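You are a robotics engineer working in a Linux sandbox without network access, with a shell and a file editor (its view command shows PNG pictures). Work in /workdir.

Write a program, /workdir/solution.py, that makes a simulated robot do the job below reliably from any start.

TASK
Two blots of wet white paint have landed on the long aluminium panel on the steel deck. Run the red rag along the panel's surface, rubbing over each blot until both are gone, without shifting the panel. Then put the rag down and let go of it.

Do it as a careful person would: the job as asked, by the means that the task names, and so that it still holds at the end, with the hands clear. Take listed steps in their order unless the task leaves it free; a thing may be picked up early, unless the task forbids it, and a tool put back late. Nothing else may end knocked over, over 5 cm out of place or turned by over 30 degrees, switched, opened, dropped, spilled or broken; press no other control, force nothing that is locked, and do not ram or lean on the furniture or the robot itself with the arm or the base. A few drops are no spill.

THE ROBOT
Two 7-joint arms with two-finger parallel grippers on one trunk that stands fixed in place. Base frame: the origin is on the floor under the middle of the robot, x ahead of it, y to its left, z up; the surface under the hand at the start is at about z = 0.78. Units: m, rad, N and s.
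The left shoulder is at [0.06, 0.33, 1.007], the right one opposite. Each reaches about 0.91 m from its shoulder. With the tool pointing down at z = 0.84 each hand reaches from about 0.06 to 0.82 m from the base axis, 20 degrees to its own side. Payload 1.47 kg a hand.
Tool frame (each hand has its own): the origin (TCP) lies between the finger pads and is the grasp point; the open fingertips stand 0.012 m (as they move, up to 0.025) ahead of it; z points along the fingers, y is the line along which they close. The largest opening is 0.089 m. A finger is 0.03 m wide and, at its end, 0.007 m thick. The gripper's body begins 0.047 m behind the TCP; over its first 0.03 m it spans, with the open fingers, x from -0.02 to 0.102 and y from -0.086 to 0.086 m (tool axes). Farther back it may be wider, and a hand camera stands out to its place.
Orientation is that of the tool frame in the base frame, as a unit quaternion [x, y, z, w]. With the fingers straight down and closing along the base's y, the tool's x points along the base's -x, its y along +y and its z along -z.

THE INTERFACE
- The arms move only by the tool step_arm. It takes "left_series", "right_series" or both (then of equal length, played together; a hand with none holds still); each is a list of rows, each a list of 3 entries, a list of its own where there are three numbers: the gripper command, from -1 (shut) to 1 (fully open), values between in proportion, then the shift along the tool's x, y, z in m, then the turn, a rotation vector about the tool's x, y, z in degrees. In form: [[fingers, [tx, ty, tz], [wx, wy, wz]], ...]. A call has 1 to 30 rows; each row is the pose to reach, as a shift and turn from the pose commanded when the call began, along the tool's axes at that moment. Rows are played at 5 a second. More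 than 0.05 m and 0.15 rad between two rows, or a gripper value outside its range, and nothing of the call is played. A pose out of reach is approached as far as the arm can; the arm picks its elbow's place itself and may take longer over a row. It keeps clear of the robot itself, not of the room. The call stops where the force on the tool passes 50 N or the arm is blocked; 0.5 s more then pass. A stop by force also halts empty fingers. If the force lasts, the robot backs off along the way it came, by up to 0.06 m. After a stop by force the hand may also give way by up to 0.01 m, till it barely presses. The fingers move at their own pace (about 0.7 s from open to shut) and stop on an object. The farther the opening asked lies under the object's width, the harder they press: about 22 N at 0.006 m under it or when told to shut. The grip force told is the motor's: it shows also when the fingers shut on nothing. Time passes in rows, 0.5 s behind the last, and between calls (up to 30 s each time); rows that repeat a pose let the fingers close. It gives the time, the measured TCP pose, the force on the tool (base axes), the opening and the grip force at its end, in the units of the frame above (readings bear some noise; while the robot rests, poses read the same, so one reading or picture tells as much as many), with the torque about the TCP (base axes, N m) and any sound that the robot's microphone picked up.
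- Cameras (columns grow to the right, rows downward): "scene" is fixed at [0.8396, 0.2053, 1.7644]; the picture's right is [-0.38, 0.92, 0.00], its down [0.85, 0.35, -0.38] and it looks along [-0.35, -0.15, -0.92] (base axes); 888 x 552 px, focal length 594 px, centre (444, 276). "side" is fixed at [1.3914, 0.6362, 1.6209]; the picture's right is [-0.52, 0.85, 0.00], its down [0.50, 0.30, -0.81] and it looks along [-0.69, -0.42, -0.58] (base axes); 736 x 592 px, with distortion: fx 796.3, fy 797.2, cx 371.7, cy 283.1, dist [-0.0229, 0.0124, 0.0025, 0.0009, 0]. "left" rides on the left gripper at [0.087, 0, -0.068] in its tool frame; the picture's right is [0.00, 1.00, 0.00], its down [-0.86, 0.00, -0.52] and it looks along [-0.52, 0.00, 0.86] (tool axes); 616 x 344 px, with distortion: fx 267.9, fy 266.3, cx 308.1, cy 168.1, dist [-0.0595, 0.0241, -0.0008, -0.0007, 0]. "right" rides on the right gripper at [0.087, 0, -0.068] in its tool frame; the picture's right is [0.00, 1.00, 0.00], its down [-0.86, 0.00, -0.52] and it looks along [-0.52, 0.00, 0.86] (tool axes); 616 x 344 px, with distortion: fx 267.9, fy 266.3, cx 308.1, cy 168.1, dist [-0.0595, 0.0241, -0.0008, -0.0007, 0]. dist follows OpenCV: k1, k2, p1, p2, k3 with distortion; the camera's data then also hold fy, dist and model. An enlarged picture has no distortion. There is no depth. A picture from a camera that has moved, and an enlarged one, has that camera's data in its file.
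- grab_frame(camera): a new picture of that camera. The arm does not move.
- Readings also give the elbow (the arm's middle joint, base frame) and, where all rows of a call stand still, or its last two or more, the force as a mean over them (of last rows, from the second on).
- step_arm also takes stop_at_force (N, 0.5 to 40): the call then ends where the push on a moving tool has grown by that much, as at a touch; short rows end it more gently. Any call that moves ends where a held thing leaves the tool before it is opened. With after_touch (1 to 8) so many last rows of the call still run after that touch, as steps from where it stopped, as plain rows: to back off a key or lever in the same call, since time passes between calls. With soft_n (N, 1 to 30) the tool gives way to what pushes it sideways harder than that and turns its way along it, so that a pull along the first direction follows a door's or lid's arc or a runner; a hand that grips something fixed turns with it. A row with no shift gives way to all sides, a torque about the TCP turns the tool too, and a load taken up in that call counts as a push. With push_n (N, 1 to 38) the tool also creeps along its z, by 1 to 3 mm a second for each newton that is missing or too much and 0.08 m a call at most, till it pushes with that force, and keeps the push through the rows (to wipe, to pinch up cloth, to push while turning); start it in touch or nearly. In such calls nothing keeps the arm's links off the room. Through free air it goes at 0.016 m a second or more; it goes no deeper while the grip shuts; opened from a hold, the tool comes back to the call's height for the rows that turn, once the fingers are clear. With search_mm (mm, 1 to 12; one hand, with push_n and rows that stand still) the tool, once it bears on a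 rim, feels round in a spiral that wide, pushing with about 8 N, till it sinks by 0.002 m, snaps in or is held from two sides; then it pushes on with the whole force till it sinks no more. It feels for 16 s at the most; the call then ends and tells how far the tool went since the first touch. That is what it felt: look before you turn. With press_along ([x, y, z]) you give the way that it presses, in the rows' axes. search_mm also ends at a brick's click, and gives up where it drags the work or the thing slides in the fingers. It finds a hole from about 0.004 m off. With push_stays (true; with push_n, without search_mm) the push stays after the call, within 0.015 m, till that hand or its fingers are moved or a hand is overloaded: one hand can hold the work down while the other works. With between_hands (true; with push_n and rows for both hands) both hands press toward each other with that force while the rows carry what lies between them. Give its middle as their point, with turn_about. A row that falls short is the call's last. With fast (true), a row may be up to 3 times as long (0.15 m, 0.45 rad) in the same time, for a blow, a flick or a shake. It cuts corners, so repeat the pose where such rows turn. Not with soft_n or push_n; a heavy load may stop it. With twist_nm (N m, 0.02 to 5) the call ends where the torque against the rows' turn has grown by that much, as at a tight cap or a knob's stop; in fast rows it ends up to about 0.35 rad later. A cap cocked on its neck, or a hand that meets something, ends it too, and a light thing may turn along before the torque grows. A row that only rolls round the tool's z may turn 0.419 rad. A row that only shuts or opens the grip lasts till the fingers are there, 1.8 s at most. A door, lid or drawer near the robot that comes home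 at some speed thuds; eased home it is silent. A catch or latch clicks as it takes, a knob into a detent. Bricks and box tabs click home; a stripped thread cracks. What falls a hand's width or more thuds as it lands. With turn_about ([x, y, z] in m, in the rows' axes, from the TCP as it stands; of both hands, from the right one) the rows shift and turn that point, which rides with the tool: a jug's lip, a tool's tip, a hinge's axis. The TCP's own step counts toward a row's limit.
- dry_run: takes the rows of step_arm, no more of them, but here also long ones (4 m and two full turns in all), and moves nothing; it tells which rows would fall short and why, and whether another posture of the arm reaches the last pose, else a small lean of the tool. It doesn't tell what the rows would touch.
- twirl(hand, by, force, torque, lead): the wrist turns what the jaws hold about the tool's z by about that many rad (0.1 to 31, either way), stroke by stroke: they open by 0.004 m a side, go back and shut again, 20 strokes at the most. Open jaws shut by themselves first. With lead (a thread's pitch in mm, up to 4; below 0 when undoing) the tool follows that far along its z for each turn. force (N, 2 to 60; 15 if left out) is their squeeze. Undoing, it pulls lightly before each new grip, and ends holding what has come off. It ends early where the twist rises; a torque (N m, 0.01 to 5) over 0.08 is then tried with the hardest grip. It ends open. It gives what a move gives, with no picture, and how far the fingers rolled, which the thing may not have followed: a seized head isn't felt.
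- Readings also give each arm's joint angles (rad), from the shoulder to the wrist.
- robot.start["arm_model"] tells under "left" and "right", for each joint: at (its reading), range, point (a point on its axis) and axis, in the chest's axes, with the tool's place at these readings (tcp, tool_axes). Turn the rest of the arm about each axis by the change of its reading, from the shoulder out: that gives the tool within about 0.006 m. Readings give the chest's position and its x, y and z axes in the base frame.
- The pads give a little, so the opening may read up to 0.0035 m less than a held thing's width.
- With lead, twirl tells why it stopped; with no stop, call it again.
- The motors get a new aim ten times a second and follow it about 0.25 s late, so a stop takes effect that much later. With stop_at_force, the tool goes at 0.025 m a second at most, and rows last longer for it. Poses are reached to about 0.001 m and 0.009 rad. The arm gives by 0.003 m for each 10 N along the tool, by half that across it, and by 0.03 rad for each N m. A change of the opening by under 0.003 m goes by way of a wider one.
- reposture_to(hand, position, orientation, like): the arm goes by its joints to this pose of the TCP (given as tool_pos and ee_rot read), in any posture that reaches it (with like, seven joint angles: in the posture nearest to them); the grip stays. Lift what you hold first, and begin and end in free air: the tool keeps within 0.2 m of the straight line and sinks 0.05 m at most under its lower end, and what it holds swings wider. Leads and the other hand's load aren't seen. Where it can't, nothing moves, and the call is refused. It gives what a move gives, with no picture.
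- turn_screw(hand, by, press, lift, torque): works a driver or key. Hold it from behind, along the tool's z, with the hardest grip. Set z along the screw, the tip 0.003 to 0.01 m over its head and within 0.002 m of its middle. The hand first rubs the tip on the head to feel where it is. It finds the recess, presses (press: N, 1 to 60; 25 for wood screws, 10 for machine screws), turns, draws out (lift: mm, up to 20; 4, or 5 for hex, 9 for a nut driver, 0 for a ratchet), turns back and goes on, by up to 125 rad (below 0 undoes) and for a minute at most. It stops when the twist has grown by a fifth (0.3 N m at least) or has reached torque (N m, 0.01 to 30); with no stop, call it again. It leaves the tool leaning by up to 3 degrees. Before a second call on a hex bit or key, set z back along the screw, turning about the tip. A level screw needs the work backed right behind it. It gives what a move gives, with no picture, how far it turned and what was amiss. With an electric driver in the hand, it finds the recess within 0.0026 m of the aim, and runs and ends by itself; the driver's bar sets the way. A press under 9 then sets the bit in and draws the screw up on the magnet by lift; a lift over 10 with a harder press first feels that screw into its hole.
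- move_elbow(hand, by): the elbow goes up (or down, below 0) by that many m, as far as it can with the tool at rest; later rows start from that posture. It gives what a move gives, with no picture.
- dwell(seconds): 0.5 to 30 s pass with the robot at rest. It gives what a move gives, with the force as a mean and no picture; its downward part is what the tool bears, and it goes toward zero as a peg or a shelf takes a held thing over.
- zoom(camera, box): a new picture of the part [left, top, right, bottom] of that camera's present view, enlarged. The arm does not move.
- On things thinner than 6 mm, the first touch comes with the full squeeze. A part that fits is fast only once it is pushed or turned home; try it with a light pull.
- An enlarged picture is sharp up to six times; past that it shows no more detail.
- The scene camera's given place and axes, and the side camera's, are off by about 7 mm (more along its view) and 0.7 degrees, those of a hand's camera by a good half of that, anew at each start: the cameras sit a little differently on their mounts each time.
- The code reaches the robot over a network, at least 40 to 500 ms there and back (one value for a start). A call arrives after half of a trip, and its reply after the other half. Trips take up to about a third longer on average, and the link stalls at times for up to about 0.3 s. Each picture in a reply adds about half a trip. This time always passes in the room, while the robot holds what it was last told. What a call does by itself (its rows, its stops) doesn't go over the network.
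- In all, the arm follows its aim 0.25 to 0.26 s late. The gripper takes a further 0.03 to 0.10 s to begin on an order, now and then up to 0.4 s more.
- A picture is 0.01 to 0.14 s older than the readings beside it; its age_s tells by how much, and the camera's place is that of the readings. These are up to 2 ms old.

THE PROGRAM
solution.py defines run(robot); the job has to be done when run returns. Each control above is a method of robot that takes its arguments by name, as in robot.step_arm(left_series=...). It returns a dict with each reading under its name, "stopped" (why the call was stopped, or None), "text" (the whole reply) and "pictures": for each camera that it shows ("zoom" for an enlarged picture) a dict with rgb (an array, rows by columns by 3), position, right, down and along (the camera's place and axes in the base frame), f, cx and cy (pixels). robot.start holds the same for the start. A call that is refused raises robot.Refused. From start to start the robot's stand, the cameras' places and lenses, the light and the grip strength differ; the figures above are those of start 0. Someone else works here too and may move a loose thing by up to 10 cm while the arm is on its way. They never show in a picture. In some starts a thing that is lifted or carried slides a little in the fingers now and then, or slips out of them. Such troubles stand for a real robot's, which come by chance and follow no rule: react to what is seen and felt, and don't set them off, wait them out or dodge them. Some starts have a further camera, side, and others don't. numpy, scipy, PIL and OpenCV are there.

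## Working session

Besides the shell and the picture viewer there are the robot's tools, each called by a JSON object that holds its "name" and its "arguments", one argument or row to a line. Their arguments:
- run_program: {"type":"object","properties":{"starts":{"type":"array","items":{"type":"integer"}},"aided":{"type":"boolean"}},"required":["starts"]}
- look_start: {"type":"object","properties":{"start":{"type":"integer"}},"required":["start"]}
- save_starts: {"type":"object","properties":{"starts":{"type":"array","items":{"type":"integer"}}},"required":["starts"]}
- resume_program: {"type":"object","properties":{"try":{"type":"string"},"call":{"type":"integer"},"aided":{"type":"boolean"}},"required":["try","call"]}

Start 0 reads:
time: 0.0
left_tool_pos: [0.4337, 0.1616, 1.0564]
left_ee_rot: [0.0, 1.0, 0.0, 0.0]
left_force: [0.4, -0.5, 0.1]
left_moment: [-0.01, -0.03, 0.0]
left_width: 0.0887
left_finger_force: 0.1
left_joint angles: [0.696, -0.243, -0.241, 2.032, -0.059, 1.347, -2.667]
left_elbow: [0.0511, 0.3541, 1.3049]
right_tool_pos: [0.4474, -0.119, 1.0346]
right_ee_rot: [0.0, 1.0, 0.0, 0.0]
right_force: [-0.7, 0.5, 0.0]
right_moment: [0.0, -0.01, 0.02]
right_width: 0.0888
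right_finger_force: 0.1
right_joint angles: [0.698, -0.131, -0.187, 1.986, -0.024, 1.283, -2.621]
right_elbow: [0.0773, -0.3316, 1.3036]
chest position: [0.0, -0.0001, 1.007]
chest axes: [[1.0, -0.0002, 0.0], [0.0002, 1.0, 0.0], [0.0, 0.0, 1.0]]
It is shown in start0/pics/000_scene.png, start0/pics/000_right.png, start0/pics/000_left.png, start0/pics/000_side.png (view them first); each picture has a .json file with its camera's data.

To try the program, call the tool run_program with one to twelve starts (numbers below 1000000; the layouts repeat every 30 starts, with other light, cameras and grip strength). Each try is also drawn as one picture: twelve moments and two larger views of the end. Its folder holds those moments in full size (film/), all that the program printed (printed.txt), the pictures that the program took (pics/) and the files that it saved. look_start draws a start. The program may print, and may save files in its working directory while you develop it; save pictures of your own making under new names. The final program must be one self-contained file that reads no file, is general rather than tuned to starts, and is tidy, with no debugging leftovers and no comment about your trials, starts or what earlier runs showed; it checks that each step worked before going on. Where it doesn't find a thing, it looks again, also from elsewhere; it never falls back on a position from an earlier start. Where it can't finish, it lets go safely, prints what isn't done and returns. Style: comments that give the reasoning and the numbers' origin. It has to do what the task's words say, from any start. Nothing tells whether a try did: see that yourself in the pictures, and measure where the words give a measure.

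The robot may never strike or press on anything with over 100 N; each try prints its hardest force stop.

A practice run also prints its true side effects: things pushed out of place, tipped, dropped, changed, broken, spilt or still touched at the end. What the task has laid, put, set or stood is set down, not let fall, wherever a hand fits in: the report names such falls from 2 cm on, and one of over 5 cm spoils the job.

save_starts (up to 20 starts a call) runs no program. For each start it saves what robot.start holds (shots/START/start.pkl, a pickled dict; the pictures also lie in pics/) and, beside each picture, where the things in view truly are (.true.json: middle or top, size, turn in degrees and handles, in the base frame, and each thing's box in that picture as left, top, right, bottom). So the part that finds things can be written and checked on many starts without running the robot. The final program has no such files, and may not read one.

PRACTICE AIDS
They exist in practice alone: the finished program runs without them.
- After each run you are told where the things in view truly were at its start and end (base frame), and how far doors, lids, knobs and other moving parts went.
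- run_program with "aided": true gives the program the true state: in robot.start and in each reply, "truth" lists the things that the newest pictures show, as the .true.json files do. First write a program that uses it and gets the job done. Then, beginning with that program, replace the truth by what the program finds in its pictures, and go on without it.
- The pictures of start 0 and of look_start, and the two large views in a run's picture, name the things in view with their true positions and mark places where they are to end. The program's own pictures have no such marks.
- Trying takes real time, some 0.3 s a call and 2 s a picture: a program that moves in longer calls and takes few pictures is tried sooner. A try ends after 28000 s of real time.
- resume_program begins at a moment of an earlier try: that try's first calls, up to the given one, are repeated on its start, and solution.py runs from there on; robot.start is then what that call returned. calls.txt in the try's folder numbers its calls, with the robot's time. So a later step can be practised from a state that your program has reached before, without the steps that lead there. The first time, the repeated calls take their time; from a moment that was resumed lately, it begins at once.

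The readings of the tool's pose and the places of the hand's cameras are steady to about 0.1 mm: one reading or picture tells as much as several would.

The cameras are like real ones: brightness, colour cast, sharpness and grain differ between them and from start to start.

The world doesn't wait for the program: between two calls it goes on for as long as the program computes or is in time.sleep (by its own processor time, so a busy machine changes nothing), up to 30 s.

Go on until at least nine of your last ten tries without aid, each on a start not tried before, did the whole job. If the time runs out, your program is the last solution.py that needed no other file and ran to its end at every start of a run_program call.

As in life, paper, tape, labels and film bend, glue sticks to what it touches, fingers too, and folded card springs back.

```bash
cd /workdir; ls -laR . | head -50; cat start0/pics/*.json; nproc; python3 -c "import cv2,scipy,numpy,sys;print(cv2.__version__,scipy.__version__,numpy.__version__,sys.version)"
```

```text
.:
total 16
drwxr-xr-x  4 agent agent 4096 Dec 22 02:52 .
drwxr-xr-x 22 root  root  4096 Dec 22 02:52 ..
drwxr-xr-x  2 agent agent 4096 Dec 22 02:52 pics
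drwxr-xr-x  3 agent agent 4096 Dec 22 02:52 start0

./pics:
total 8
drwxr-xr-x 2 agent agent 4096 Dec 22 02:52 .
drwxr-xr-x 4 agent agent 4096 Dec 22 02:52 ..

./start0:
total 12
drwxr-xr-x 3 agent agent 4096 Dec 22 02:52 .
drwxr-xr-x 4 agent agent 4096 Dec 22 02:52 ..
drwxr-xr-x 2 agent agent 4096 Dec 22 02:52 pics

./start0/pics:
total 1668
drwxr-xr-x 2 agent agent   4096 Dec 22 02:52 .
drwxr-xr-x 3 agent agent   4096 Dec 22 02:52 ..
-rw-r--r-- 1 agent agent    276 Jan  1  1970 000_left.json
-rw-r--r-- 1 agent agent 243040 Jan  1  1970 000_left.png
-rw-r--r-- 1 agent agent    276 Jan  1  1970 000_right.json
-rw-r--r-- 1 agent agent 226861 Jan  1  1970 000_right.png
-rw-r--r-- 1 agent agent    198 Jan  1  1970 000_scene.json
-rw-r--r-- 1 agent agent 637758 Jan  1  1970 000_scene.png
-rw-r--r-- 1 agent agent    274 Jan  1  1970 000_side.json
-rw-r--r-- 1 agent agent 566217 Jan  1  1970 000_side.png
{"position": [0.3463, 0.1624, 1.1237], "right": [-0.0002, 1.0, -0.0001], "down": [0.8559, 0.0002, 0.5171], "along": [0.5171, 0.0001, -0.8559], "f": 267.9, "cx": 308.1, "cy": 168.1, "fy": 266.3, "dist": [-0.0595, 0.0241, -0.0008, -0.0007, 0], "model": "radial", "age_s": 0.106}{"position": [0.3593, -0.1191, 1.1023], "right": [-0.0006, 1.0, 0.0001], "down": [0.8557, 0.0004, 0.5174], "along": [0.5174, 0.0005, -0.8557], "f": 267.9, "cx": 308.1, "cy": 168.1, "fy": 266.3, "dist": [-0.0595, 0.0241, -0.0008, -0.0007, 0], "model": "radial", "age_s": 0.116}{"position": [0.8396, 0.2053, 1.7644], "right": [-0.3838, 0.9234, 0.0], "down": [0.8537, 0.3548, -0.3811], "along": [-0.3519, -0.1463, -0.9245], "f": 593.7, "cx": 444.0, "cy": 276.0, "age_s": 0.124}{"position": [1.3914, 0.6362, 1.6209], "right": [-0.5226, 0.8526, 0.0], "down": [0.4976, 0.305, -0.812], "along": [-0.6923, -0.4244, -0.5837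], "f": 796.3, "cx": 371.7, "cy": 283.1, "fy": 797.2, "dist": [-0.0229, 0.0124, 0.0025, 0.0009, 0], "model": "radial", "age_s": 0.129}2
4.12.0 1.16.1 2.3.5 3.13.15 (main, Aug  5 2026, 12:25:43) [GCC 15.3.0]
```

View /workdir/start0/pics/000_scene.png

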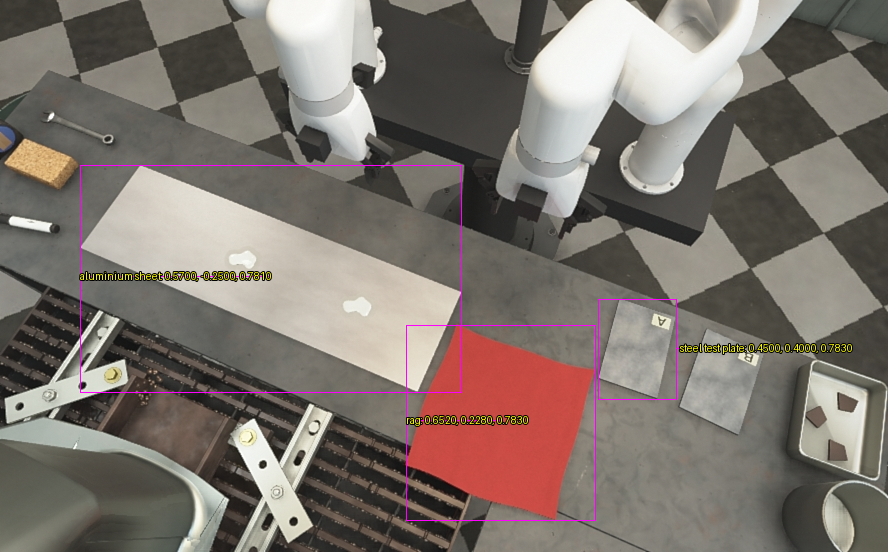

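View /workdir/start0/pics/000_right.png

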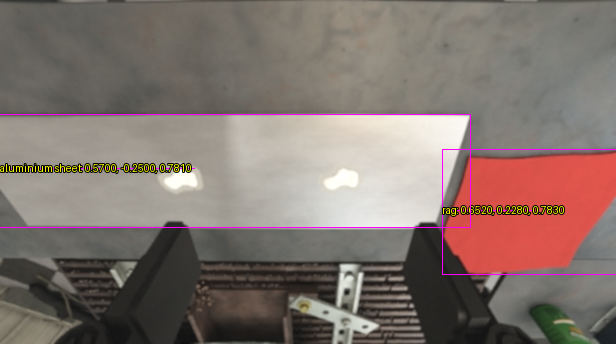

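View /workdir/start0/pics/000_left.png

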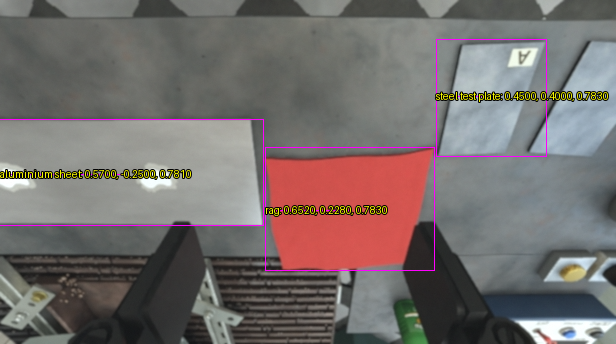

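View /workdir/start0/pics/000_side.png

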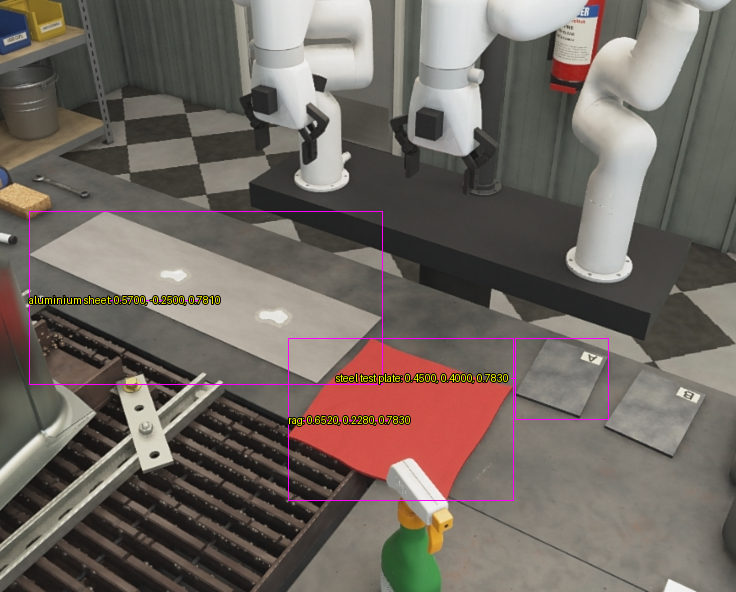

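{"name": "save_starts", "arguments": {
  "starts": [0,1,2,3,4,5,6,7,8,9,10,11,12,13,14,15,16,17,18,19]
}}

```text
shots/0: start.pkl, pics/000_scene.true.json, pics/000_right.true.json, pics/000_left.true.json, pics/000_side.true.json
shots/1: start.pkl, pics/000_scene.true.json, pics/000_right.true.json, pics/000_left.true.json, pics/000_side.true.json
shots/2: start.pkl, pics/000_scene.true.json, pics/000_right.true.json, pics/000_left.true.json, pics/000_side.true.json
shots/3: start.pkl, pics/000_scene.true.json, pics/000_right.true.json, pics/000_left.true.json, pics/000_side.true.json
shots/4: start.pkl, pics/000_scene.true.json, pics/000_right.true.json, pics/000_left.true.json, pics/000_side.true.json
shots/5: start.pkl, pics/000_scene.true.json, pics/000_right.true.json, pics/000_left.true.json, pics/000_side.true.json
shots/6: start.pkl, pics/000_scene.true.json, pics/000_right.true.json, pics/000_left.true.json, pics/000_side.true.json
shots/7: start.pkl, pics/000_scene.true.json, pics/000_right.true.json, pics/000_left.true.json, pics/000_side.true.json
shots/8: start.pkl, pics/000_scene.true.json, pics/000_right.true.json, pics/000_left.true.json, pics/000_side.true.json
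shots/9: start.pkl, pics/000_scene.true.json, pics/000_right.true.json, pics/000_left.true.json, pics/000_side.true.json
shots/10: start.pkl, pics/000_scene.true.json, pics/000_right.true.json, pics/000_left.true.json, pics/000_side.true.json
shots/11: start.pkl, pics/000_scene.true.json, pics/000_right.true.json, pics/000_left.true.json, pics/000_side.true.json
shots/12: start.pkl, pics/000_scene.true.json, pics/000_right.true.json, pics/000_left.true.json, pics/000_side.true.json
shots/13: start.pkl, pics/000_scene.true.json, pics/000_right.true.json, pics/000_left.true.json, pics/000_side.true.json
shots/14: start.pkl, pics/000_scene.true.json, pics/000_right.true.json, pics/000_left.true.json, pics/000_side.true.json
shots/15: start.pkl, pics/000_scene.true.json, pics/000_right.true.json, pics/000_left.true.json, pics/000_side.true.json
shots/16: start.pkl, pics/000_scene.true.json, pics/000_right.true.json, pics/000_left.true.json, pics/000_side.true.json
shots/17: start.pkl, pics/000_scene.true.json, pics/000_right.true.json, pics/000_left.true.json, pics/000_side.true.json
shots/18: start.pkl, pics/000_scene.true.json, pics/000_right.true.json, pics/000_left.true.json, pics/000_side.true.json
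shots/19: start.pkl, pics/000_scene.true.json, pics/000_right.true.json, pics/000_left.true.json, pics/000_side.true.json
```

```bash
cd /workdir; ls shots/0 shots/0/pics; cat shots/0/pics/000_scene.true.json; echo; python3 -c "
import pickle
d=pickle.load(open('shots/0/start.pkl','rb'))
for k,v in d.items():
    if k=='pictures':
        for c,p in v.items(): print(c,{a:(b if a!='rgb' else b.shape) for a,b in p.items()})
    else: print(k,repr(v))
"
```

```text
shots/0:
pics
start.pkl

shots/0/pics:
000_left.json
000_left.png
000_left.true.json
000_right.json
000_right.png
000_right.true.json
000_scene.json
000_scene.png
000_scene.true.json
000_side.json
000_side.png
000_side.true.json
{"time_s": 0.0, "things": [{"name": "rag", "centre": [0.652, 0.228, 0.783], "corners": [[0.779, 0.116, 0.782], [0.763, 0.359, 0.783], [0.516, 0.345, 0.783], [0.533, 0.101, 0.783]], "top_z": 0.785, "box": [406, 325, 595, 520]}, {"name": "aluminium sheet", "centre": [0.57, -0.25, 0.781], "size": [0.192, 0.672, 0.003], "yaw": 0.0, "tilt": 0, "foot_top_z": [0.78, 0.783], "box": [80, 165, 461, 392]}, {"name": "steel test plate", "centre": [0.45, 0.4, 0.783], "size": [0.1, 0.15, 0.006], "yaw": -87.0, "tilt": 0, "foot_top_z": [0.78, 0.786], "box": [598, 299, 676, 399]}]}
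stopped None
text 'time: 0.0\nleft_tool_pos: [0.4337, 0.1616, 1.0564]\nleft_ee_rot: [0.0, 1.0, 0.0, 0.0]\nleft_force: [0.4, -0.5, 0.1]\nleft_moment: [-0.01, -0.03, 0.0]\nleft_width: 0.0887\nleft_finger_force: 0.1\nleft_joint angles: [0.696, -0.243, -0.241, 2.032, -0.059, 1.347, -2.667]\nleft_elbow: [0.0511, 0.3541, 1.3049]\nright_tool_pos: [0.4474, -0.119, 1.0346]\nright_ee_rot: [0.0, 1.0, 0.0, 0.0]\nright_force: [-0.7, 0.5, 0.0]\nright_moment: [0.0, -0.01, 0.02]\nright_width: 0.0888\nright_finger_force: 0.1\nright_joint angles: [0.698, -0.131, -0.187, 1.986, -0.024, 1.283, -2.621]\nright_elbow: [0.0773, -0.3316, 1.3036]\nchest position: [0.0, -0.0001, 1.007]\nchest axes: [[1.0, -0.0002, 0.0], [0.0002, 1.0, 0.0], [0.0, 0.0, 1.0]]'
time 0.0
left_tool_pos [0.4337, 0.1616, 1.0564]
left_ee_rot [0.0, 1.0, 0.0, 0.0]
left_force [0.4, -0.5, 0.1]
left_moment [-0.01, -0.03, 0.0]
left_width 0.0887
left_finger_force 0.1
left_joint angles [0.696, -0.243, -0.241, 2.032, -0.059, 1.347, -2.667]
left_elbow [0.0511, 0.3541, 1.3049]
right_tool_pos [0.4474, -0.119, 1.0346]
right_ee_rot [0.0, 1.0, 0.0, 0.0]
right_force [-0.7, 0.5, 0.0]
right_moment [0.0, -0.01, 0.02]
right_width 0.0888
right_finger_force 0.1
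right_joint angles [0.698, -0.131, -0.187, 1.986, -0.024, 1.283, -2.621]
right_elbow [0.0773, -0.3316, 1.3036]
chest position [0.0, -0.0001, 1.007]
chest axes [[1.0, -0.0002, 0.0], [0.0002, 1.0, 0.0], [0.0, 0.0, 1.0]]
scene {'position': array([0.8396, 0.2053, 1.7644]), 'right': array([-0.3838,  0.9234,  0.    ]), 'down': array([ 0.8537,  0.3548, -0.3811]), 'along': array([-0.3519, -0.1463, -0.9245]), 'f': 593.7, 'cx': 444.0, 'cy': 276.0, 'age_s': 0.124, 'rgb': (552, 888, 3)}
right {'position': array([ 0.3593, -0.1191,  1.1023]), 'right': array([-6.e-04,  1.e+00,  1.e-04]), 'down': array([8.557e-01, 4.000e-04, 5.174e-01]), 'along': array([ 5.174e-01,  5.000e-04, -8.557e-01]), 'f': 267.9, 'cx': 308.1, 'cy': 168.1, 'fy': 266.3, 'dist': array([-0.0595,  0.0241, -0.0008, -0.0007,  0.    ]), 'model': 'radial', 'age_s': 0.116, 'rgb': (344, 616, 3)}
left {'position': array([0.3463, 0.1624, 1.1237]), 'right': array([-2.e-04,  1.e+00, -1.e-04]), 'down': array([8.559e-01, 2.000e-04, 5.171e-01]), 'along': array([ 5.171e-01,  1.000e-04, -8.559e-01]), 'f': 267.9, 'cx': 308.1, 'cy': 168.1, 'fy': 266.3, 'dist': array([-0.0595,  0.0241, -0.0008, -0.0007,  0.    ]), 'model': 'radial', 'age_s': 0.106, 'rgb': (344, 616, 3)}
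side {'position': array([1.3914, 0.6362, 1.6209]), 'right': array([-0.5226,  0.8526,  0.    ]), 'down': array([ 0.4976,  0.305 , -0.812 ]), 'along': array([-0.6923, -0.4244, -0.5837]), 'f': 796.3, 'cx': 371.7, 'cy': 283.1, 'fy': 797.2, 'dist': array([-0.0229,  0.0124,  0.0025,  0.0009,  0.    ]), 'model': 'radial', 'age_s': 0.129, 'rgb': (592, 736, 3)}
arm_model {'left': {'at': [0.69674, -0.24347, -0.24103, 2.03121, -0.05917, 1.34739, -2.66616], 'range': [[-3.05433, 3.05433], [-2.02458, 2.05949], [-3.05433, 3.05433], [-0.05236, 3.15905], [-3.05433, 3.05433], [-1.65806, 3.10669], [-3.05433, 3.05433]], 'point': [[0.06, 0.33, 0.0], [0.06, 0.33, 0.0], [0.0058, 0.3753, 0.2844], [0.0518, 0.3532, 0.2967], [0.3661, 0.1965, 0.2962], [0.3661, 0.1965, 0.2962], [0.4337, 0.1617, 0.1992]], 'axis': [[0.0, 0.0, -1.0], [0.6417, 0.7669, 0.0], [0.1848, -0.1547, -0.9705], [0.4454, 0.8935, -0.0575], [-0.8669, 0.4465, 0.2215], [0.4579, 0.889, 0.0], [0.0, 0.0, 1.0]], 'slides': [False, False, False, False, False, False, False], 'tcp': [0.4337, 0.1617, 0.0494], 'tool_axes': [[-1.0, 0.0002, 0.0], [0.0002, 1.0, 0.0], [0.0, 0.0, -1.0]]}, 'right': {'at': [0.69848, -0.13038, -0.1871, 1.98636, -0.02531, 1.28334, -2.62131], 'range': [[-3.05433, 3.05433], [-2.02458, 2.05949], [-3.05433, 3.05433], [-0.05236, 3.15905], [-3.05433, 3.05433], [-1.65806, 3.10669], [-3.05433, 3.05433]], 'point': [[0.06, -0.33, 0.0], [0.06, -0.33, 0.0], [0.0308, -0.3545, 0.2905], [0.0763, -0.3291, 0.2972], [0.3813, -0.1566, 0.2745], [0.3813, -0.1566, 0.2745], [0.4473, -0.1188, 0.1775]], 'axis': [[0.0, 0.0, 1.0], [-0.643, 0.7658, 0.0], [-0.0996, -0.0836, 0.9915], [-0.4906, 0.871, 0.0242], [0.8322, 0.4766, -0.2833], [-0.497, 0.8677, 0.0], [0.0001, 0.0, -1.0]], 'slides': [False, False, False, False, False, False, False], 'tcp': [0.4473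, -0.1188, 0.0277], 'tool_axes': [[-1.0, 0.0001, -0.0001], [0.0001, 1.0, 0.0], [0.0001, 0.0, -1.0]]}}
```

```bash
cd /workdir; python3 -c "
import pickle,json,glob
import numpy as np,cv2
ims=[]
for s in range(20):
    d=pickle.load(open(f'shots/{s}/start.pkl','rb'))
    t=json.load(open(f'shots/{s}/pics/000_scene.true.json'))
    print(s,list(d['pictures']),d['left_tool_pos'],d['right_tool_pos'],d['chest position'] if 'chest position' in d else '', d['pictures']['scene']['position'])
    print('   ',json.dumps(t)[:900])
    im=cv2.resize(d['pictures']['scene']['rgb'],(592,368),interpolation=cv2.INTER_AREA)
    cv2.putText(im,str(s),(5,25),0,0.9,(255,255,0),2)
    ims.append(im)
for k in range(2):
    sub=ims[k*10:k*10+10]+[np.zeros_like(ims[0])]*2
    cv2.imwrite(f'sheet{k}.png',np.vstack([np.hstack(sub[i*3:i*3+3]) for i in range(4)])[:,:,::-1])
"
```

```text
0 ['scene', 'right', 'left', 'side'] [0.4337, 0.1616, 1.0564] [0.4474, -0.119, 1.0346] [0.0, -0.0001, 1.007] [0.8396 0.2053 1.7644]
    {"time_s": 0.0, "things": [{"name": "rag", "centre": [0.652, 0.228, 0.783], "corners": [[0.779, 0.116, 0.782], [0.763, 0.359, 0.783], [0.516, 0.345, 0.783], [0.533, 0.101, 0.783]], "top_z": 0.785, "box": [406, 325, 595, 520]}, {"name": "aluminium sheet", "centre": [0.57, -0.25, 0.781], "size": [0.192, 0.672, 0.003], "yaw": 0.0, "tilt": 0, "foot_top_z": [0.78, 0.783], "box": [80, 165, 461, 392]}, {"name": "steel test plate", "centre": [0.45, 0.4, 0.783], "size": [0.1, 0.15, 0.006], "yaw": -87.0, "tilt": 0, "foot_top_z": [0.78, 0.786], "box": [598, 299, 676, 399]}]}
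1 ['scene', 'right', 'left', 'side'] [0.4522, 0.0984, 0.9675] [0.4506, -0.2596, 0.9791] [0.0001, -0.0001, 1.007] [0.4076 0.1578 1.798 ]
    {"time_s": 0.0, "things": [{"name": "rag", "centre": [0.652, 0.128, 0.783], "corners": [[0.779, 0.016, 0.782], [0.763, 0.259, 0.783], [0.516, 0.245, 0.783], [0.533, 0.001, 0.783]], "top_z": 0.785, "box": [265, 226, 442, 401]}, {"name": "aluminium sheet", "centre": [0.57, -0.35, 0.781], "size": [0.192, 0.672, 0.003], "yaw": 0.0, "tilt": 0, "foot_top_z": [0.78, 0.783], "box": [396, 28, 651, 309]}, {"name": "steel test plate", "centre": [0.45, 0.3, 0.783], "size": [0.1, 0.15, 0.006], "yaw": -87.0, "tilt": 0, "foot_top_z": [0.78, 0.786], "box": [324, 401, 403, 497]}, {"name": "steel test plate", "centre": [0.45, 0.445, 0.783], "size": [0.1, 0.15, 0.006], "yaw": -94.0, "tilt": 0, "foot_top_z": [0.78, 0.786], "box": [270, 462, 368, 552]}]}
2 ['scene', 'right', 'left', 'side'] [0.4207, 0.1925, 1.0465] [0.4064, -0.2215, 1.039] [0.0001, -0.0, 1.007] [0.7654 0.0502 2.1533]
    {"time_s": 0.0, "things": [{"name": "rag", "centre": [0.652, 0.178, 0.783], "corners": [[0.779, 0.066, 0.782], [0.763, 0.309, 0.783], [0.516, 0.295, 0.783], [0.533, 0.051, 0.783]], "top_z": 0.785, "box": [444, 301, 584, 444]}, {"name": "steel test plate", "centre": [0.45, 0.35, 0.783], "size": [0.1, 0.15, 0.006], "yaw": -87.0, "tilt": 0, "foot_top_z": [0.78, 0.786], "box": [587, 232, 642, 313]}, {"name": "aluminium sheet", "centre": [0.57, -0.3, 0.781], "size": [0.192, 0.672, 0.003], "yaw": 0.0, "tilt": 0, "foot_top_z": [0.78, 0.783], "box": [66, 237, 445, 373]}, {"name": "steel test plate", "centre": [0.45, 0.495, 0.783], "size": [0.1, 0.15, 0.006], "yaw": -94.0, "tilt": 0, "foot_top_z": [0.78, 0.786], "box": [661, 236, 722, 323]}]}
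3 ['scene', 'right', 'left', 'side'] [0.4324, 0.1652, 1.0384] [0.4579, -0.191, 0.9859] [0.0, 0.0, 1.0069] [0.917  0.0641 1.7548]
    {"time_s": 0.0, "things": [{"name": "rag", "centre": [0.702, 0.178, 0.783], "corners": [[0.829, 0.066, 0.782], [0.813, 0.309, 0.783], [0.566, 0.295, 0.783], [0.583, 0.051, 0.783]], "top_z": 0.785, "box": [440, 332, 626, 514]}, {"name": "aluminium sheet", "centre": [0.62, -0.3, 0.781], "size": [0.192, 0.672, 0.003], "yaw": 0.0, "tilt": 0, "foot_top_z": [0.78, 0.783], "box": [0, 274, 437, 423]}, {"name": "steel test plate", "centre": [0.5, 0.35, 0.783], "size": [0.1, 0.15, 0.006], "yaw": -87.0, "tilt": 0, "foot_top_z": [0.78, 0.786], "box": [605, 249, 682, 341]}, {"name": "steel test plate", "centre": [0.5, 0.495, 0.783], "size": [0.1, 0.15, 0.006], "yaw": -94.0, "tilt": 0, "foot_top_z": [0.78, 0.786], "box": [703, 251, 775, 350]}]}
4 ['scene', 'right', 'left', 'side'] [0.4211, 0.1922, 1.073] [0.4363, -0.1548, 1.0501] [-0.0001, -0.0001, 1.007] [0.7221 0.0046 1.8112]
    {"time_s": 0.0, "things": [{"name": "rag", "centre": [0.652, 0.228, 0.783], "corners": [[0.779, 0.116, 0.782], [0.763, 0.359, 0.783], [0.516, 0.345, 0.783], [0.533, 0.101, 0.783]], "top_z": 0.785, "box": [455, 249, 659, 452]}, {"name": "aluminium sheet", "centre": [0.57, -0.25, 0.781], "size": [0.192, 0.672, 0.003], "yaw": 0.0, "tilt": 0, "foot_top_z": [0.78, 0.783], "box": [29, 280, 476, 551]}, {"name": "steel test plate", "centre": [0.45, 0.4, 0.783], "size": [0.1, 0.15, 0.006], "yaw": -87.0, "tilt": 0, "foot_top_z": [0.78, 0.786], "box": [556, 156, 648, 254]}]}
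5 ['scene', 'right', 'left', 'side'] [0.4325, 0.1642, 1.0401] [0.4603, -0.2896, 0.9909] [-0.0002, 0.0001, 1.0071] [0.3639 0.2618 2.1307]
    {"time_s": 0.0, "things": [{"name": "rag", "centre": [0.652, 0.128, 0.783], "corners": [[0.779, 0.016, 0.782], [0.763, 0.259, 0.783], [0.516, 0.245, 0.783], [0.533, 0.001, 0.783]], "top_z": 0.785, "box": [267, 232, 442, 405]}, {"name": "aluminium sheet", "centre": [0.57, -0.35, 0.781], "size": [0.192, 0.672, 0.003], "yaw": 0.0, "tilt": 0, "foot_top_z": [0.78, 0.783], "box": [389, 0, 628, 301]}, {"name": "steel test plate", "centre": [0.45, 0.3, 0.783], "size": [0.1, 0.15, 0.006], "yaw": -87.0, "tilt": 0, "foot_top_z": [0.78, 0.786], "box": [344, 406, 425, 496]}, {"name": "steel test plate", "centre": [0.45, 0.445, 0.783], "size": [0.1, 0.15, 0.006], "yaw": -94.0, "tilt": 0, "foot_top_z": [0.78, 0.786], "box": [298, 472, 399, 552]}]}
6 ['scene', 'right', 'left', 'side'] [0.4387, 0.1478, 1.0589] [0.4226, -0.1884, 1.0152] [-0.0001, 0.0, 1.0069] [ 0.3555 -0.0399  2.1685]
    {"time_s": 0.0, "things": [{"name": "rag", "centre": [0.652, 0.178, 0.783], "corners": [[0.779, 0.066, 0.782], [0.763, 0.309, 0.783], [0.516, 0.295, 0.783], [0.533, 0.051, 0.783]], "top_z": 0.785, "box": [304, 134, 461, 291]}, {"name": "aluminium sheet", "centre": [0.57, -0.3, 0.781], "size": [0.192, 0.672, 0.003], "yaw": 0.0, "tilt": 0, "foot_top_z": [0.78, 0.783], "box": [426, 226, 812, 439]}, {"name": "steel test plate", "centre": [0.45, 0.35, 0.783], "size": [0.1, 0.15, 0.006], "yaw": -87.0, "tilt": 0, "foot_top_z": [0.78, 0.786], "box": [237, 239, 290, 283]}, {"name": "steel test plate", "centre": [0.45, 0.495, 0.783], "size": [0.1, 0.15, 0.006], "yaw": -94.0, "tilt": 0, "foot_top_z": [0.78, 0.786], "box": [141, 214, 226, 300]}]}
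7 ['scene', 'right', 'left', 'side'] [0.4793, 0.2354, 0.9653] [0.556, -0.1969, 0.9666] [0.0001, -0.0, 1.0071] [0.6934 0.2036 1.8013]
    {"time_s": 0.0, "things": [{"name": "rag", "centre": [0.702, 0.178, 0.783], "corners": [[0.829, 0.066, 0.782], [0.813, 0.309, 0.783], [0.566, 0.295, 0.783], [0.583, 0.051, 0.783]], "top_z": 0.785, "box": [362, 286, 511, 436]}, {"name": "steel test plate", "centre": [0.5, 0.35, 0.783], "size": [0.1, 0.15, 0.006], "yaw": -87.0, "tilt": 0, "foot_top_z": [0.78, 0.786], "box": [510, 330, 585, 398]}, {"name": "aluminium sheet", "centre": [0.62, -0.3, 0.781], "size": [0.192, 0.672, 0.003], "yaw": 0.0, "tilt": 0, "foot_top_z": [0.78, 0.783], "box": [233, 79, 453, 316]}, {"name": "steel test plate", "centre": [0.5, 0.495, 0.783], "size": [0.1, 0.15, 0.006], "yaw": -94.0, "tilt": 0, "foot_top_z": [0.78, 0.786], "box": [551, 371, 630, 448]}, {"name": "near left strap", "centre": [0.927, -0.116, 0.805], "handles": [[0.972, -0.047, 0.804]], "moves": "turns", "axis": [0.0, 0.0, -1.0], "pivot": [0.942,
8 ['scene', 'right', 'left', 'side'] [0.4249, 0.1836, 1.049] [0.4271, -0.1784, 1.0652] [-0.0001, 0.0001, 1.0069] [0.6395 0.1802 1.8213]
    {"time_s": 0.0, "things": [{"name": "rag", "centre": [0.652, 0.228, 0.783], "corners": [[0.779, 0.116, 0.782], [0.763, 0.359, 0.783], [0.516, 0.345, 0.783], [0.533, 0.101, 0.783]], "top_z": 0.785, "box": [377, 259, 551, 432]}, {"name": "aluminium sheet", "centre": [0.57, -0.25, 0.781], "size": [0.192, 0.672, 0.003], "yaw": 0.0, "tilt": 0, "foot_top_z": [0.78, 0.783], "box": [92, 66, 441, 315]}, {"name": "steel test plate", "centre": [0.45, 0.4, 0.783], "size": [0.1, 0.15, 0.006], "yaw": -87.0, "tilt": 0, "foot_top_z": [0.78, 0.786], "box": [552, 249, 633, 343]}, {"name": "steel test plate", "centre": [0.45, 0.545, 0.783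], "size": [0.1, 0.15, 0.006], "yaw": -94.0, "tilt": 0, "foot_top_z": [0.78, 0.786], "box": [618, 285, 705, 381]}]}
9 ['scene', 'right', 'left', 'side'] [0.4353, 0.1567, 1.0089] [0.4051, -0.2764, 1.0514] [0.0, -0.0, 1.007] [0.4686 0.1429 1.8059]
    {"time_s": 0.0, "things": [{"name": "rag", "centre": [0.652, 0.128, 0.783], "corners": [[0.779, 0.016, 0.782], [0.763, 0.259, 0.783], [0.516, 0.245, 0.783], [0.533, 0.001, 0.783]], "top_z": 0.785, "box": [296, 249, 442, 394]}, {"name": "steel test plate", "centre": [0.45, 0.3, 0.783], "size": [0.1, 0.15, 0.006], "yaw": -87.0, "tilt": 0, "foot_top_z": [0.78, 0.786], "box": [373, 396, 456, 467]}, {"name": "aluminium sheet", "centre": [0.57, -0.35, 0.781], "size": [0.192, 0.672, 0.003], "yaw": 0.0, "tilt": 0, "foot_top_z": [0.78, 0.783], "box": [393, 26, 585, 296]}, {"name": "steel test plate", "centre": [0.45, 0.445, 0.783], "size": [0.1, 0.15, 0.006], "yaw": -94.0, "tilt": 0, "foot_top_z": [0.78, 0.786], "box": [340, 456, 426, 540]}]}
10 ['scene', 'right', 'left', 'side'] [0.4168, 0.2015, 1.0729] [0.5722, -0.2998, 1.0189] [0.0001, -0.0001, 1.007] [0.4267 0.0852 1.8237]
    {"time_s": 0.0, "things": [{"name": "rag", "centre": [0.652, 0.178, 0.783], "corners": [[0.779, 0.066, 0.782], [0.762, 0.31, 0.783], [0.516, 0.295, 0.783], [0.533, 0.052, 0.783]], "top_z": 0.785, "box": [246, 119, 439, 314]}, {"name": "aluminium sheet", "centre": [0.57, -0.3, 0.781], "size": [0.192, 0.672, 0.003], "yaw": 0.0, "tilt": 0, "foot_top_z": [0.78, 0.783], "box": [419, 84, 832, 281]}, {"name": "steel test plate", "centre": [0.45, 0.35, 0.783], "size": [0.1, 0.15, 0.006], "yaw": -87.0, "tilt": 0, "foot_top_z": [0.78, 0.786], "box": [241, 309, 306, 369]}, {"name": "steel test plate", "centre": [0.45, 0.495, 0.783], "size": [0.1, 0.15, 0.006], "yaw": -94.0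, "tilt": 0, "foot_top_z": [0.78, 0.786], "box": [161, 343, 240, 435]}, {"name": "near left strap", "centre": [0.877, -0.116, 0.805], "handles": [[0.922, -0.047, 0.804]], "moves": "turns", "axis": [0.0, 0.0, -1.0], "pivot": [0.892
11 ['scene', 'right', 'left', 'side'] [0.4242, 0.1846, 1.0118] [0.4079, -0.2189, 1.0534] [-0.0001, 0.0002, 1.0073] [0.7978 0.1039 1.7939]
    {"time_s": 0.0, "things": [{"name": "rag", "centre": [0.702, 0.178, 0.783], "corners": [[0.829, 0.066, 0.782], [0.813, 0.309, 0.783], [0.566, 0.295, 0.783], [0.583, 0.051, 0.783]], "top_z": 0.785, "box": [413, 314, 595, 502]}, {"name": "steel test plate", "centre": [0.5, 0.35, 0.783], "size": [0.1, 0.15, 0.006], "yaw": -87.0, "tilt": 0, "foot_top_z": [0.78, 0.786], "box": [598, 277, 674, 377]}, {"name": "aluminium sheet", "centre": [0.62, -0.3, 0.781], "size": [0.192, 0.672, 0.003], "yaw": 0.0, "tilt": 0, "foot_top_z": [0.78, 0.783], "box": [61, 163, 457, 385]}, {"name": "steel test plate", "centre": [0.5, 0.495, 0.783], "size": [0.1, 0.15, 0.006], "yaw": -94.0, "tilt": 0, "foot_top_z": [0.78, 0.786], "box": [678, 303, 761, 409]}]}
12 ['scene', 'right', 'left', 'side'] [0.4154, 0.204, 1.0461] [0.4478, -0.1168, 1.0331] [-0.0, -0.0, 1.0071] [0.4239 0.0927 1.8331]
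    {"time_s": 0.0, "things": [{"name": "rag", "centre": [0.652, 0.228, 0.783], "corners": [[0.779, 0.116, 0.782], [0.763, 0.359, 0.783], [0.516, 0.345, 0.783], [0.533, 0.101, 0.783]], "top_z": 0.785, "box": [245, 144, 428, 329]}, {"name": "aluminium sheet", "centre": [0.57, -0.25, 0.781], "size": [0.192, 0.672, 0.003], "yaw": 0.0, "tilt": 0, "foot_top_z": [0.78, 0.783], "box": [421, 121, 851, 321]}, {"name": "steel test plate", "centre": [0.45, 0.4, 0.783], "size": [0.1, 0.15, 0.006], "yaw": -87.0, "tilt": 0, "foot_top_z": [0.78, 0.786], "box": [214, 324, 284, 429]}, {"name": "steel test plate", "centre": [0.45, 0.545, 0.783], "size": [0.1, 0.15, 0.006], "yaw": -94.0, "tilt": 0, "foot_top_z": [0.78, 0.786], "box": [129, 345, 202, 450]}]}
13 ['scene', 'right', 'left', 'side'] [0.4446, 0.1281, 1.0251] [0.4122, -0.2103, 1.0679] [0.0001, -0.0, 1.007] [ 0.7464 -0.0303  1.7896]
    {"time_s": 0.0, "things": [{"name": "rag", "centre": [0.652, 0.128, 0.783], "corners": [[0.779, 0.016, 0.782], [0.763, 0.259, 0.783], [0.516, 0.245, 0.783], [0.533, 0.001, 0.783]], "top_z": 0.785, "box": [454, 302, 648, 494]}, {"name": "steel test plate", "centre": [0.45, 0.3, 0.783], "size": [0.1, 0.15, 0.006], "yaw": -87.0, "tilt": 0, "foot_top_z": [0.78, 0.786], "box": [592, 210, 677, 309]}, {"name": "aluminium sheet", "centre": [0.57, -0.35, 0.781], "size": [0.192, 0.672, 0.003], "yaw": 0.0, "tilt": 0, "foot_top_z": [0.78, 0.783], "box": [0, 294, 454, 469]}, {"name": "steel test plate", "centre": [0.45, 0.445, 0.783], "size": [0.1, 0.15, 0.006], "yaw": -94.0, "tilt": 0, "foot_top_z": [0.78, 0.786], "box": [685, 203, 763, 295]}]}
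14 ['scene', 'right', 'left', 'side'] [0.453, 0.2016, 0.9899] [0.4738, -0.165, 0.963] [0.0001, -0.0001, 1.007] [ 7.6640e-01 -1.6000e-03  1.7924e+00]
    {"time_s": 0.0, "things": [{"name": "rag", "centre": [0.652, 0.178, 0.783], "corners": [[0.779, 0.066, 0.782], [0.763, 0.309, 0.783], [0.516, 0.295, 0.783], [0.533, 0.051, 0.783]], "top_z": 0.785, "box": [442, 281, 651, 488]}, {"name": "aluminium sheet", "centre": [0.57, -0.3, 0.781], "size": [0.192, 0.672, 0.003], "yaw": 0.0, "tilt": 0, "foot_top_z": [0.78, 0.783], "box": [0, 292, 452, 518]}, {"name": "steel test plate", "centre": [0.45, 0.35, 0.783], "size": [0.1, 0.15, 0.006], "yaw": -87.0, "tilt": 0, "foot_top_z": [0.78, 0.786], "box": [574, 186, 661, 287]}, {"name": "steel test plate", "centre": [0.45, 0.495, 0.783], "size": [0.1, 0.15, 0.006], "yaw": -94.0, "tilt": 0, "foot_top_z": [0.78, 0.786], "box": [658, 170, 744, 266]}, {"name": "near left strap", "centre": [0.877, -0.116, 0.805], "handles": [[0.922, -0.047, 0.804]], "moves": "turns", "axis": [0.0, 0.0, -1.0], "pivot": [0.892
15 ['scene', 'right', 'left', 'side'] [0.4637, 0.1737, 1.0646] [0.4094, -0.2159, 1.0262] [-0.0001, -0.0001, 1.0069] [0.7177 0.0664 1.8146]
    {"time_s": 0.0, "things": [{"name": "rag", "centre": [0.702, 0.178, 0.783], "corners": [[0.829, 0.066, 0.782], [0.813, 0.309, 0.783], [0.566, 0.295, 0.783], [0.583, 0.051, 0.783]], "top_z": 0.785, "box": [425, 305, 598, 483]}, {"name": "aluminium sheet", "centre": [0.62, -0.3, 0.781], "size": [0.192, 0.672, 0.003], "yaw": 0.0, "tilt": 0, "foot_top_z": [0.78, 0.783], "box": [77, 158, 464, 375]}, {"name": "steel test plate", "centre": [0.5, 0.35, 0.783], "size": [0.1, 0.15, 0.006], "yaw": -87.0, "tilt": 0, "foot_top_z": [0.78, 0.786], "box": [601, 266, 676, 363]}, {"name": "steel test plate", "centre":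 [0.5, 0.495, 0.783], "size": [0.1, 0.15, 0.006], "yaw": -94.0, "tilt": 0, "foot_top_z": [0.78, 0.786], "box": [678, 290, 761, 392]}]}
16 ['scene', 'right', 'left', 'side'] [0.4286, 0.1746, 1.0] [0.4462, -0.1228, 1.0442] [-0.0, -0.0001, 1.0069] [0.4294 0.0621 1.8341]
    {"time_s": 0.0, "things": [{"name": "rag", "centre": [0.652, 0.228, 0.783], "corners": [[0.779, 0.116, 0.782], [0.762, 0.36, 0.783], [0.516, 0.345, 0.783], [0.533, 0.102, 0.783]], "top_z": 0.785, "box": [248, 109, 421, 283]}, {"name": "steel test plate", "centre": [0.45, 0.4, 0.783], "size": [0.1, 0.15, 0.006], "yaw": -87.0, "tilt": 0, "foot_top_z": [0.78, 0.786], "box": [171, 274, 243, 357]}, {"name": "aluminium sheet", "centre": [0.57, -0.25, 0.781], "size": [0.192, 0.672, 0.003], "yaw": 0.0, "tilt": 0, "foot_top_z": [0.78, 0.783], "box": [427, 188, 888, 339]}, {"name": "steel test plate", "centre": [0.45, 0.545, 0.783], "size": [0.1, 0.15, 0.006], "yaw": -94.0, "tilt": 0, "foot_top_z": [0.78, 0.786], "box": [62, 267, 149, 378]}]}
17 ['scene', 'right', 'left', 'side'] [0.4491, 0.1113, 0.9715] [0.5488, -0.3334, 0.9982] [-0.0001, -0.0001, 1.007] [0.6814 0.0122 1.8045]
    {"time_s": 0.0, "things": [{"name": "rag", "centre": [0.652, 0.128, 0.783], "corners": [[0.779, 0.016, 0.782], [0.762, 0.26, 0.783], [0.516, 0.245, 0.783], [0.533, 0.002, 0.783]], "top_z": 0.785, "box": [429, 311, 612, 499]}, {"name": "aluminium sheet", "centre": [0.57, -0.35, 0.781], "size": [0.192, 0.672, 0.003], "yaw": 0.0, "tilt": 0, "foot_top_z": [0.78, 0.783], "box": [8, 190, 454, 392]}, {"name": "steel test plate", "centre": [0.45, 0.3, 0.783], "size": [0.1, 0.15, 0.006], "yaw": -87.0, "tilt": 0, "foot_top_z": [0.78, 0.786], "box": [615, 251, 690, 354]}, {"name": "steel test plate", "centre": [0.45, 0.445, 0.783], "size": [0.1, 0.15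, 0.006], "yaw": -94.0, "tilt": 0, "foot_top_z": [0.78, 0.786], "box": [703, 267, 787, 377]}, {"name": "near left strap", "centre": [0.877, -0.166, 0.805], "handles": [[0.922, -0.097, 0.804]], "moves": "turns", "axis": [0.0, 0.0, -1.0], "pivot": [0.892,
18 ['scene', 'right', 'left', 'side'] [0.4934, 0.204, 0.9881] [0.4296, -0.1726, 1.0713] [0.0001, 0.0, 1.0068] [0.8973 0.2519 2.0963]
    {"time_s": 0.0, "things": [{"name": "rag", "centre": [0.652, 0.178, 0.783], "corners": [[0.779, 0.066, 0.782], [0.763, 0.309, 0.783], [0.516, 0.295, 0.783], [0.533, 0.051, 0.783]], "top_z": 0.785, "box": [378, 318, 567, 508]}, {"name": "steel test plate", "centre": [0.45, 0.35, 0.783], "size": [0.1, 0.15, 0.006], "yaw": -87.0, "tilt": 0, "foot_top_z": [0.78, 0.786], "box": [569, 309, 653, 408]}, {"name": "aluminium sheet", "centre": [0.57, -0.3, 0.781], "size": [0.192, 0.672, 0.003], "yaw": 0.0, "tilt": 0, "foot_top_z": [0.78, 0.783], "box": [90, 134, 448, 378]}, {"name": "steel test plate", "centre": [0.45, 0.495, 0.783], "size": [0.1, 0.15, 0.006], "yaw": -94.0, "tilt": 0, "foot_top_z": [0.78, 0.786], "box": [642, 346, 733, 450]}]}
19 ['scene', 'right', 'left', 'side'] [0.5174, 0.1731, 0.9721] [0.5281, -0.26, 0.9894] [0.0001, -0.0001, 1.0071] [ 0.8422 -0.075   1.7786]
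    {"time_s": 0.0, "things": [{"name": "rag", "centre": [0.702, 0.178, 0.783], "corners": [[0.829, 0.066, 0.782], [0.813, 0.309, 0.783], [0.566, 0.295, 0.783], [0.583, 0.051, 0.783]], "top_z": 0.785, "box": [434, 238, 667, 467]}, {"name": "aluminium sheet", "centre": [0.62, -0.3, 0.781], "size": [0.192, 0.672, 0.003], "yaw": 0.0, "tilt": 0, "foot_top_z": [0.78, 0.783], "box": [0, 292, 468, 552]}, {"name": "steel test plate", "centre": [0.5, 0.35, 0.783], "size": [0.1, 0.15, 0.006], "yaw": -87.0, "tilt": 0, "foot_top_z": [0.78, 0.786], "box": [535, 138, 630, 242]}, {"name": "steel test plate", "centre": [0.5, 0.495, 0.783], "size": [0.1, 0.15, 0.006], "yaw": -94.0, "tilt": 0, "foot_top_z": [0.78, 0.786], "box": [602, 102, 703, 201]}]}
```

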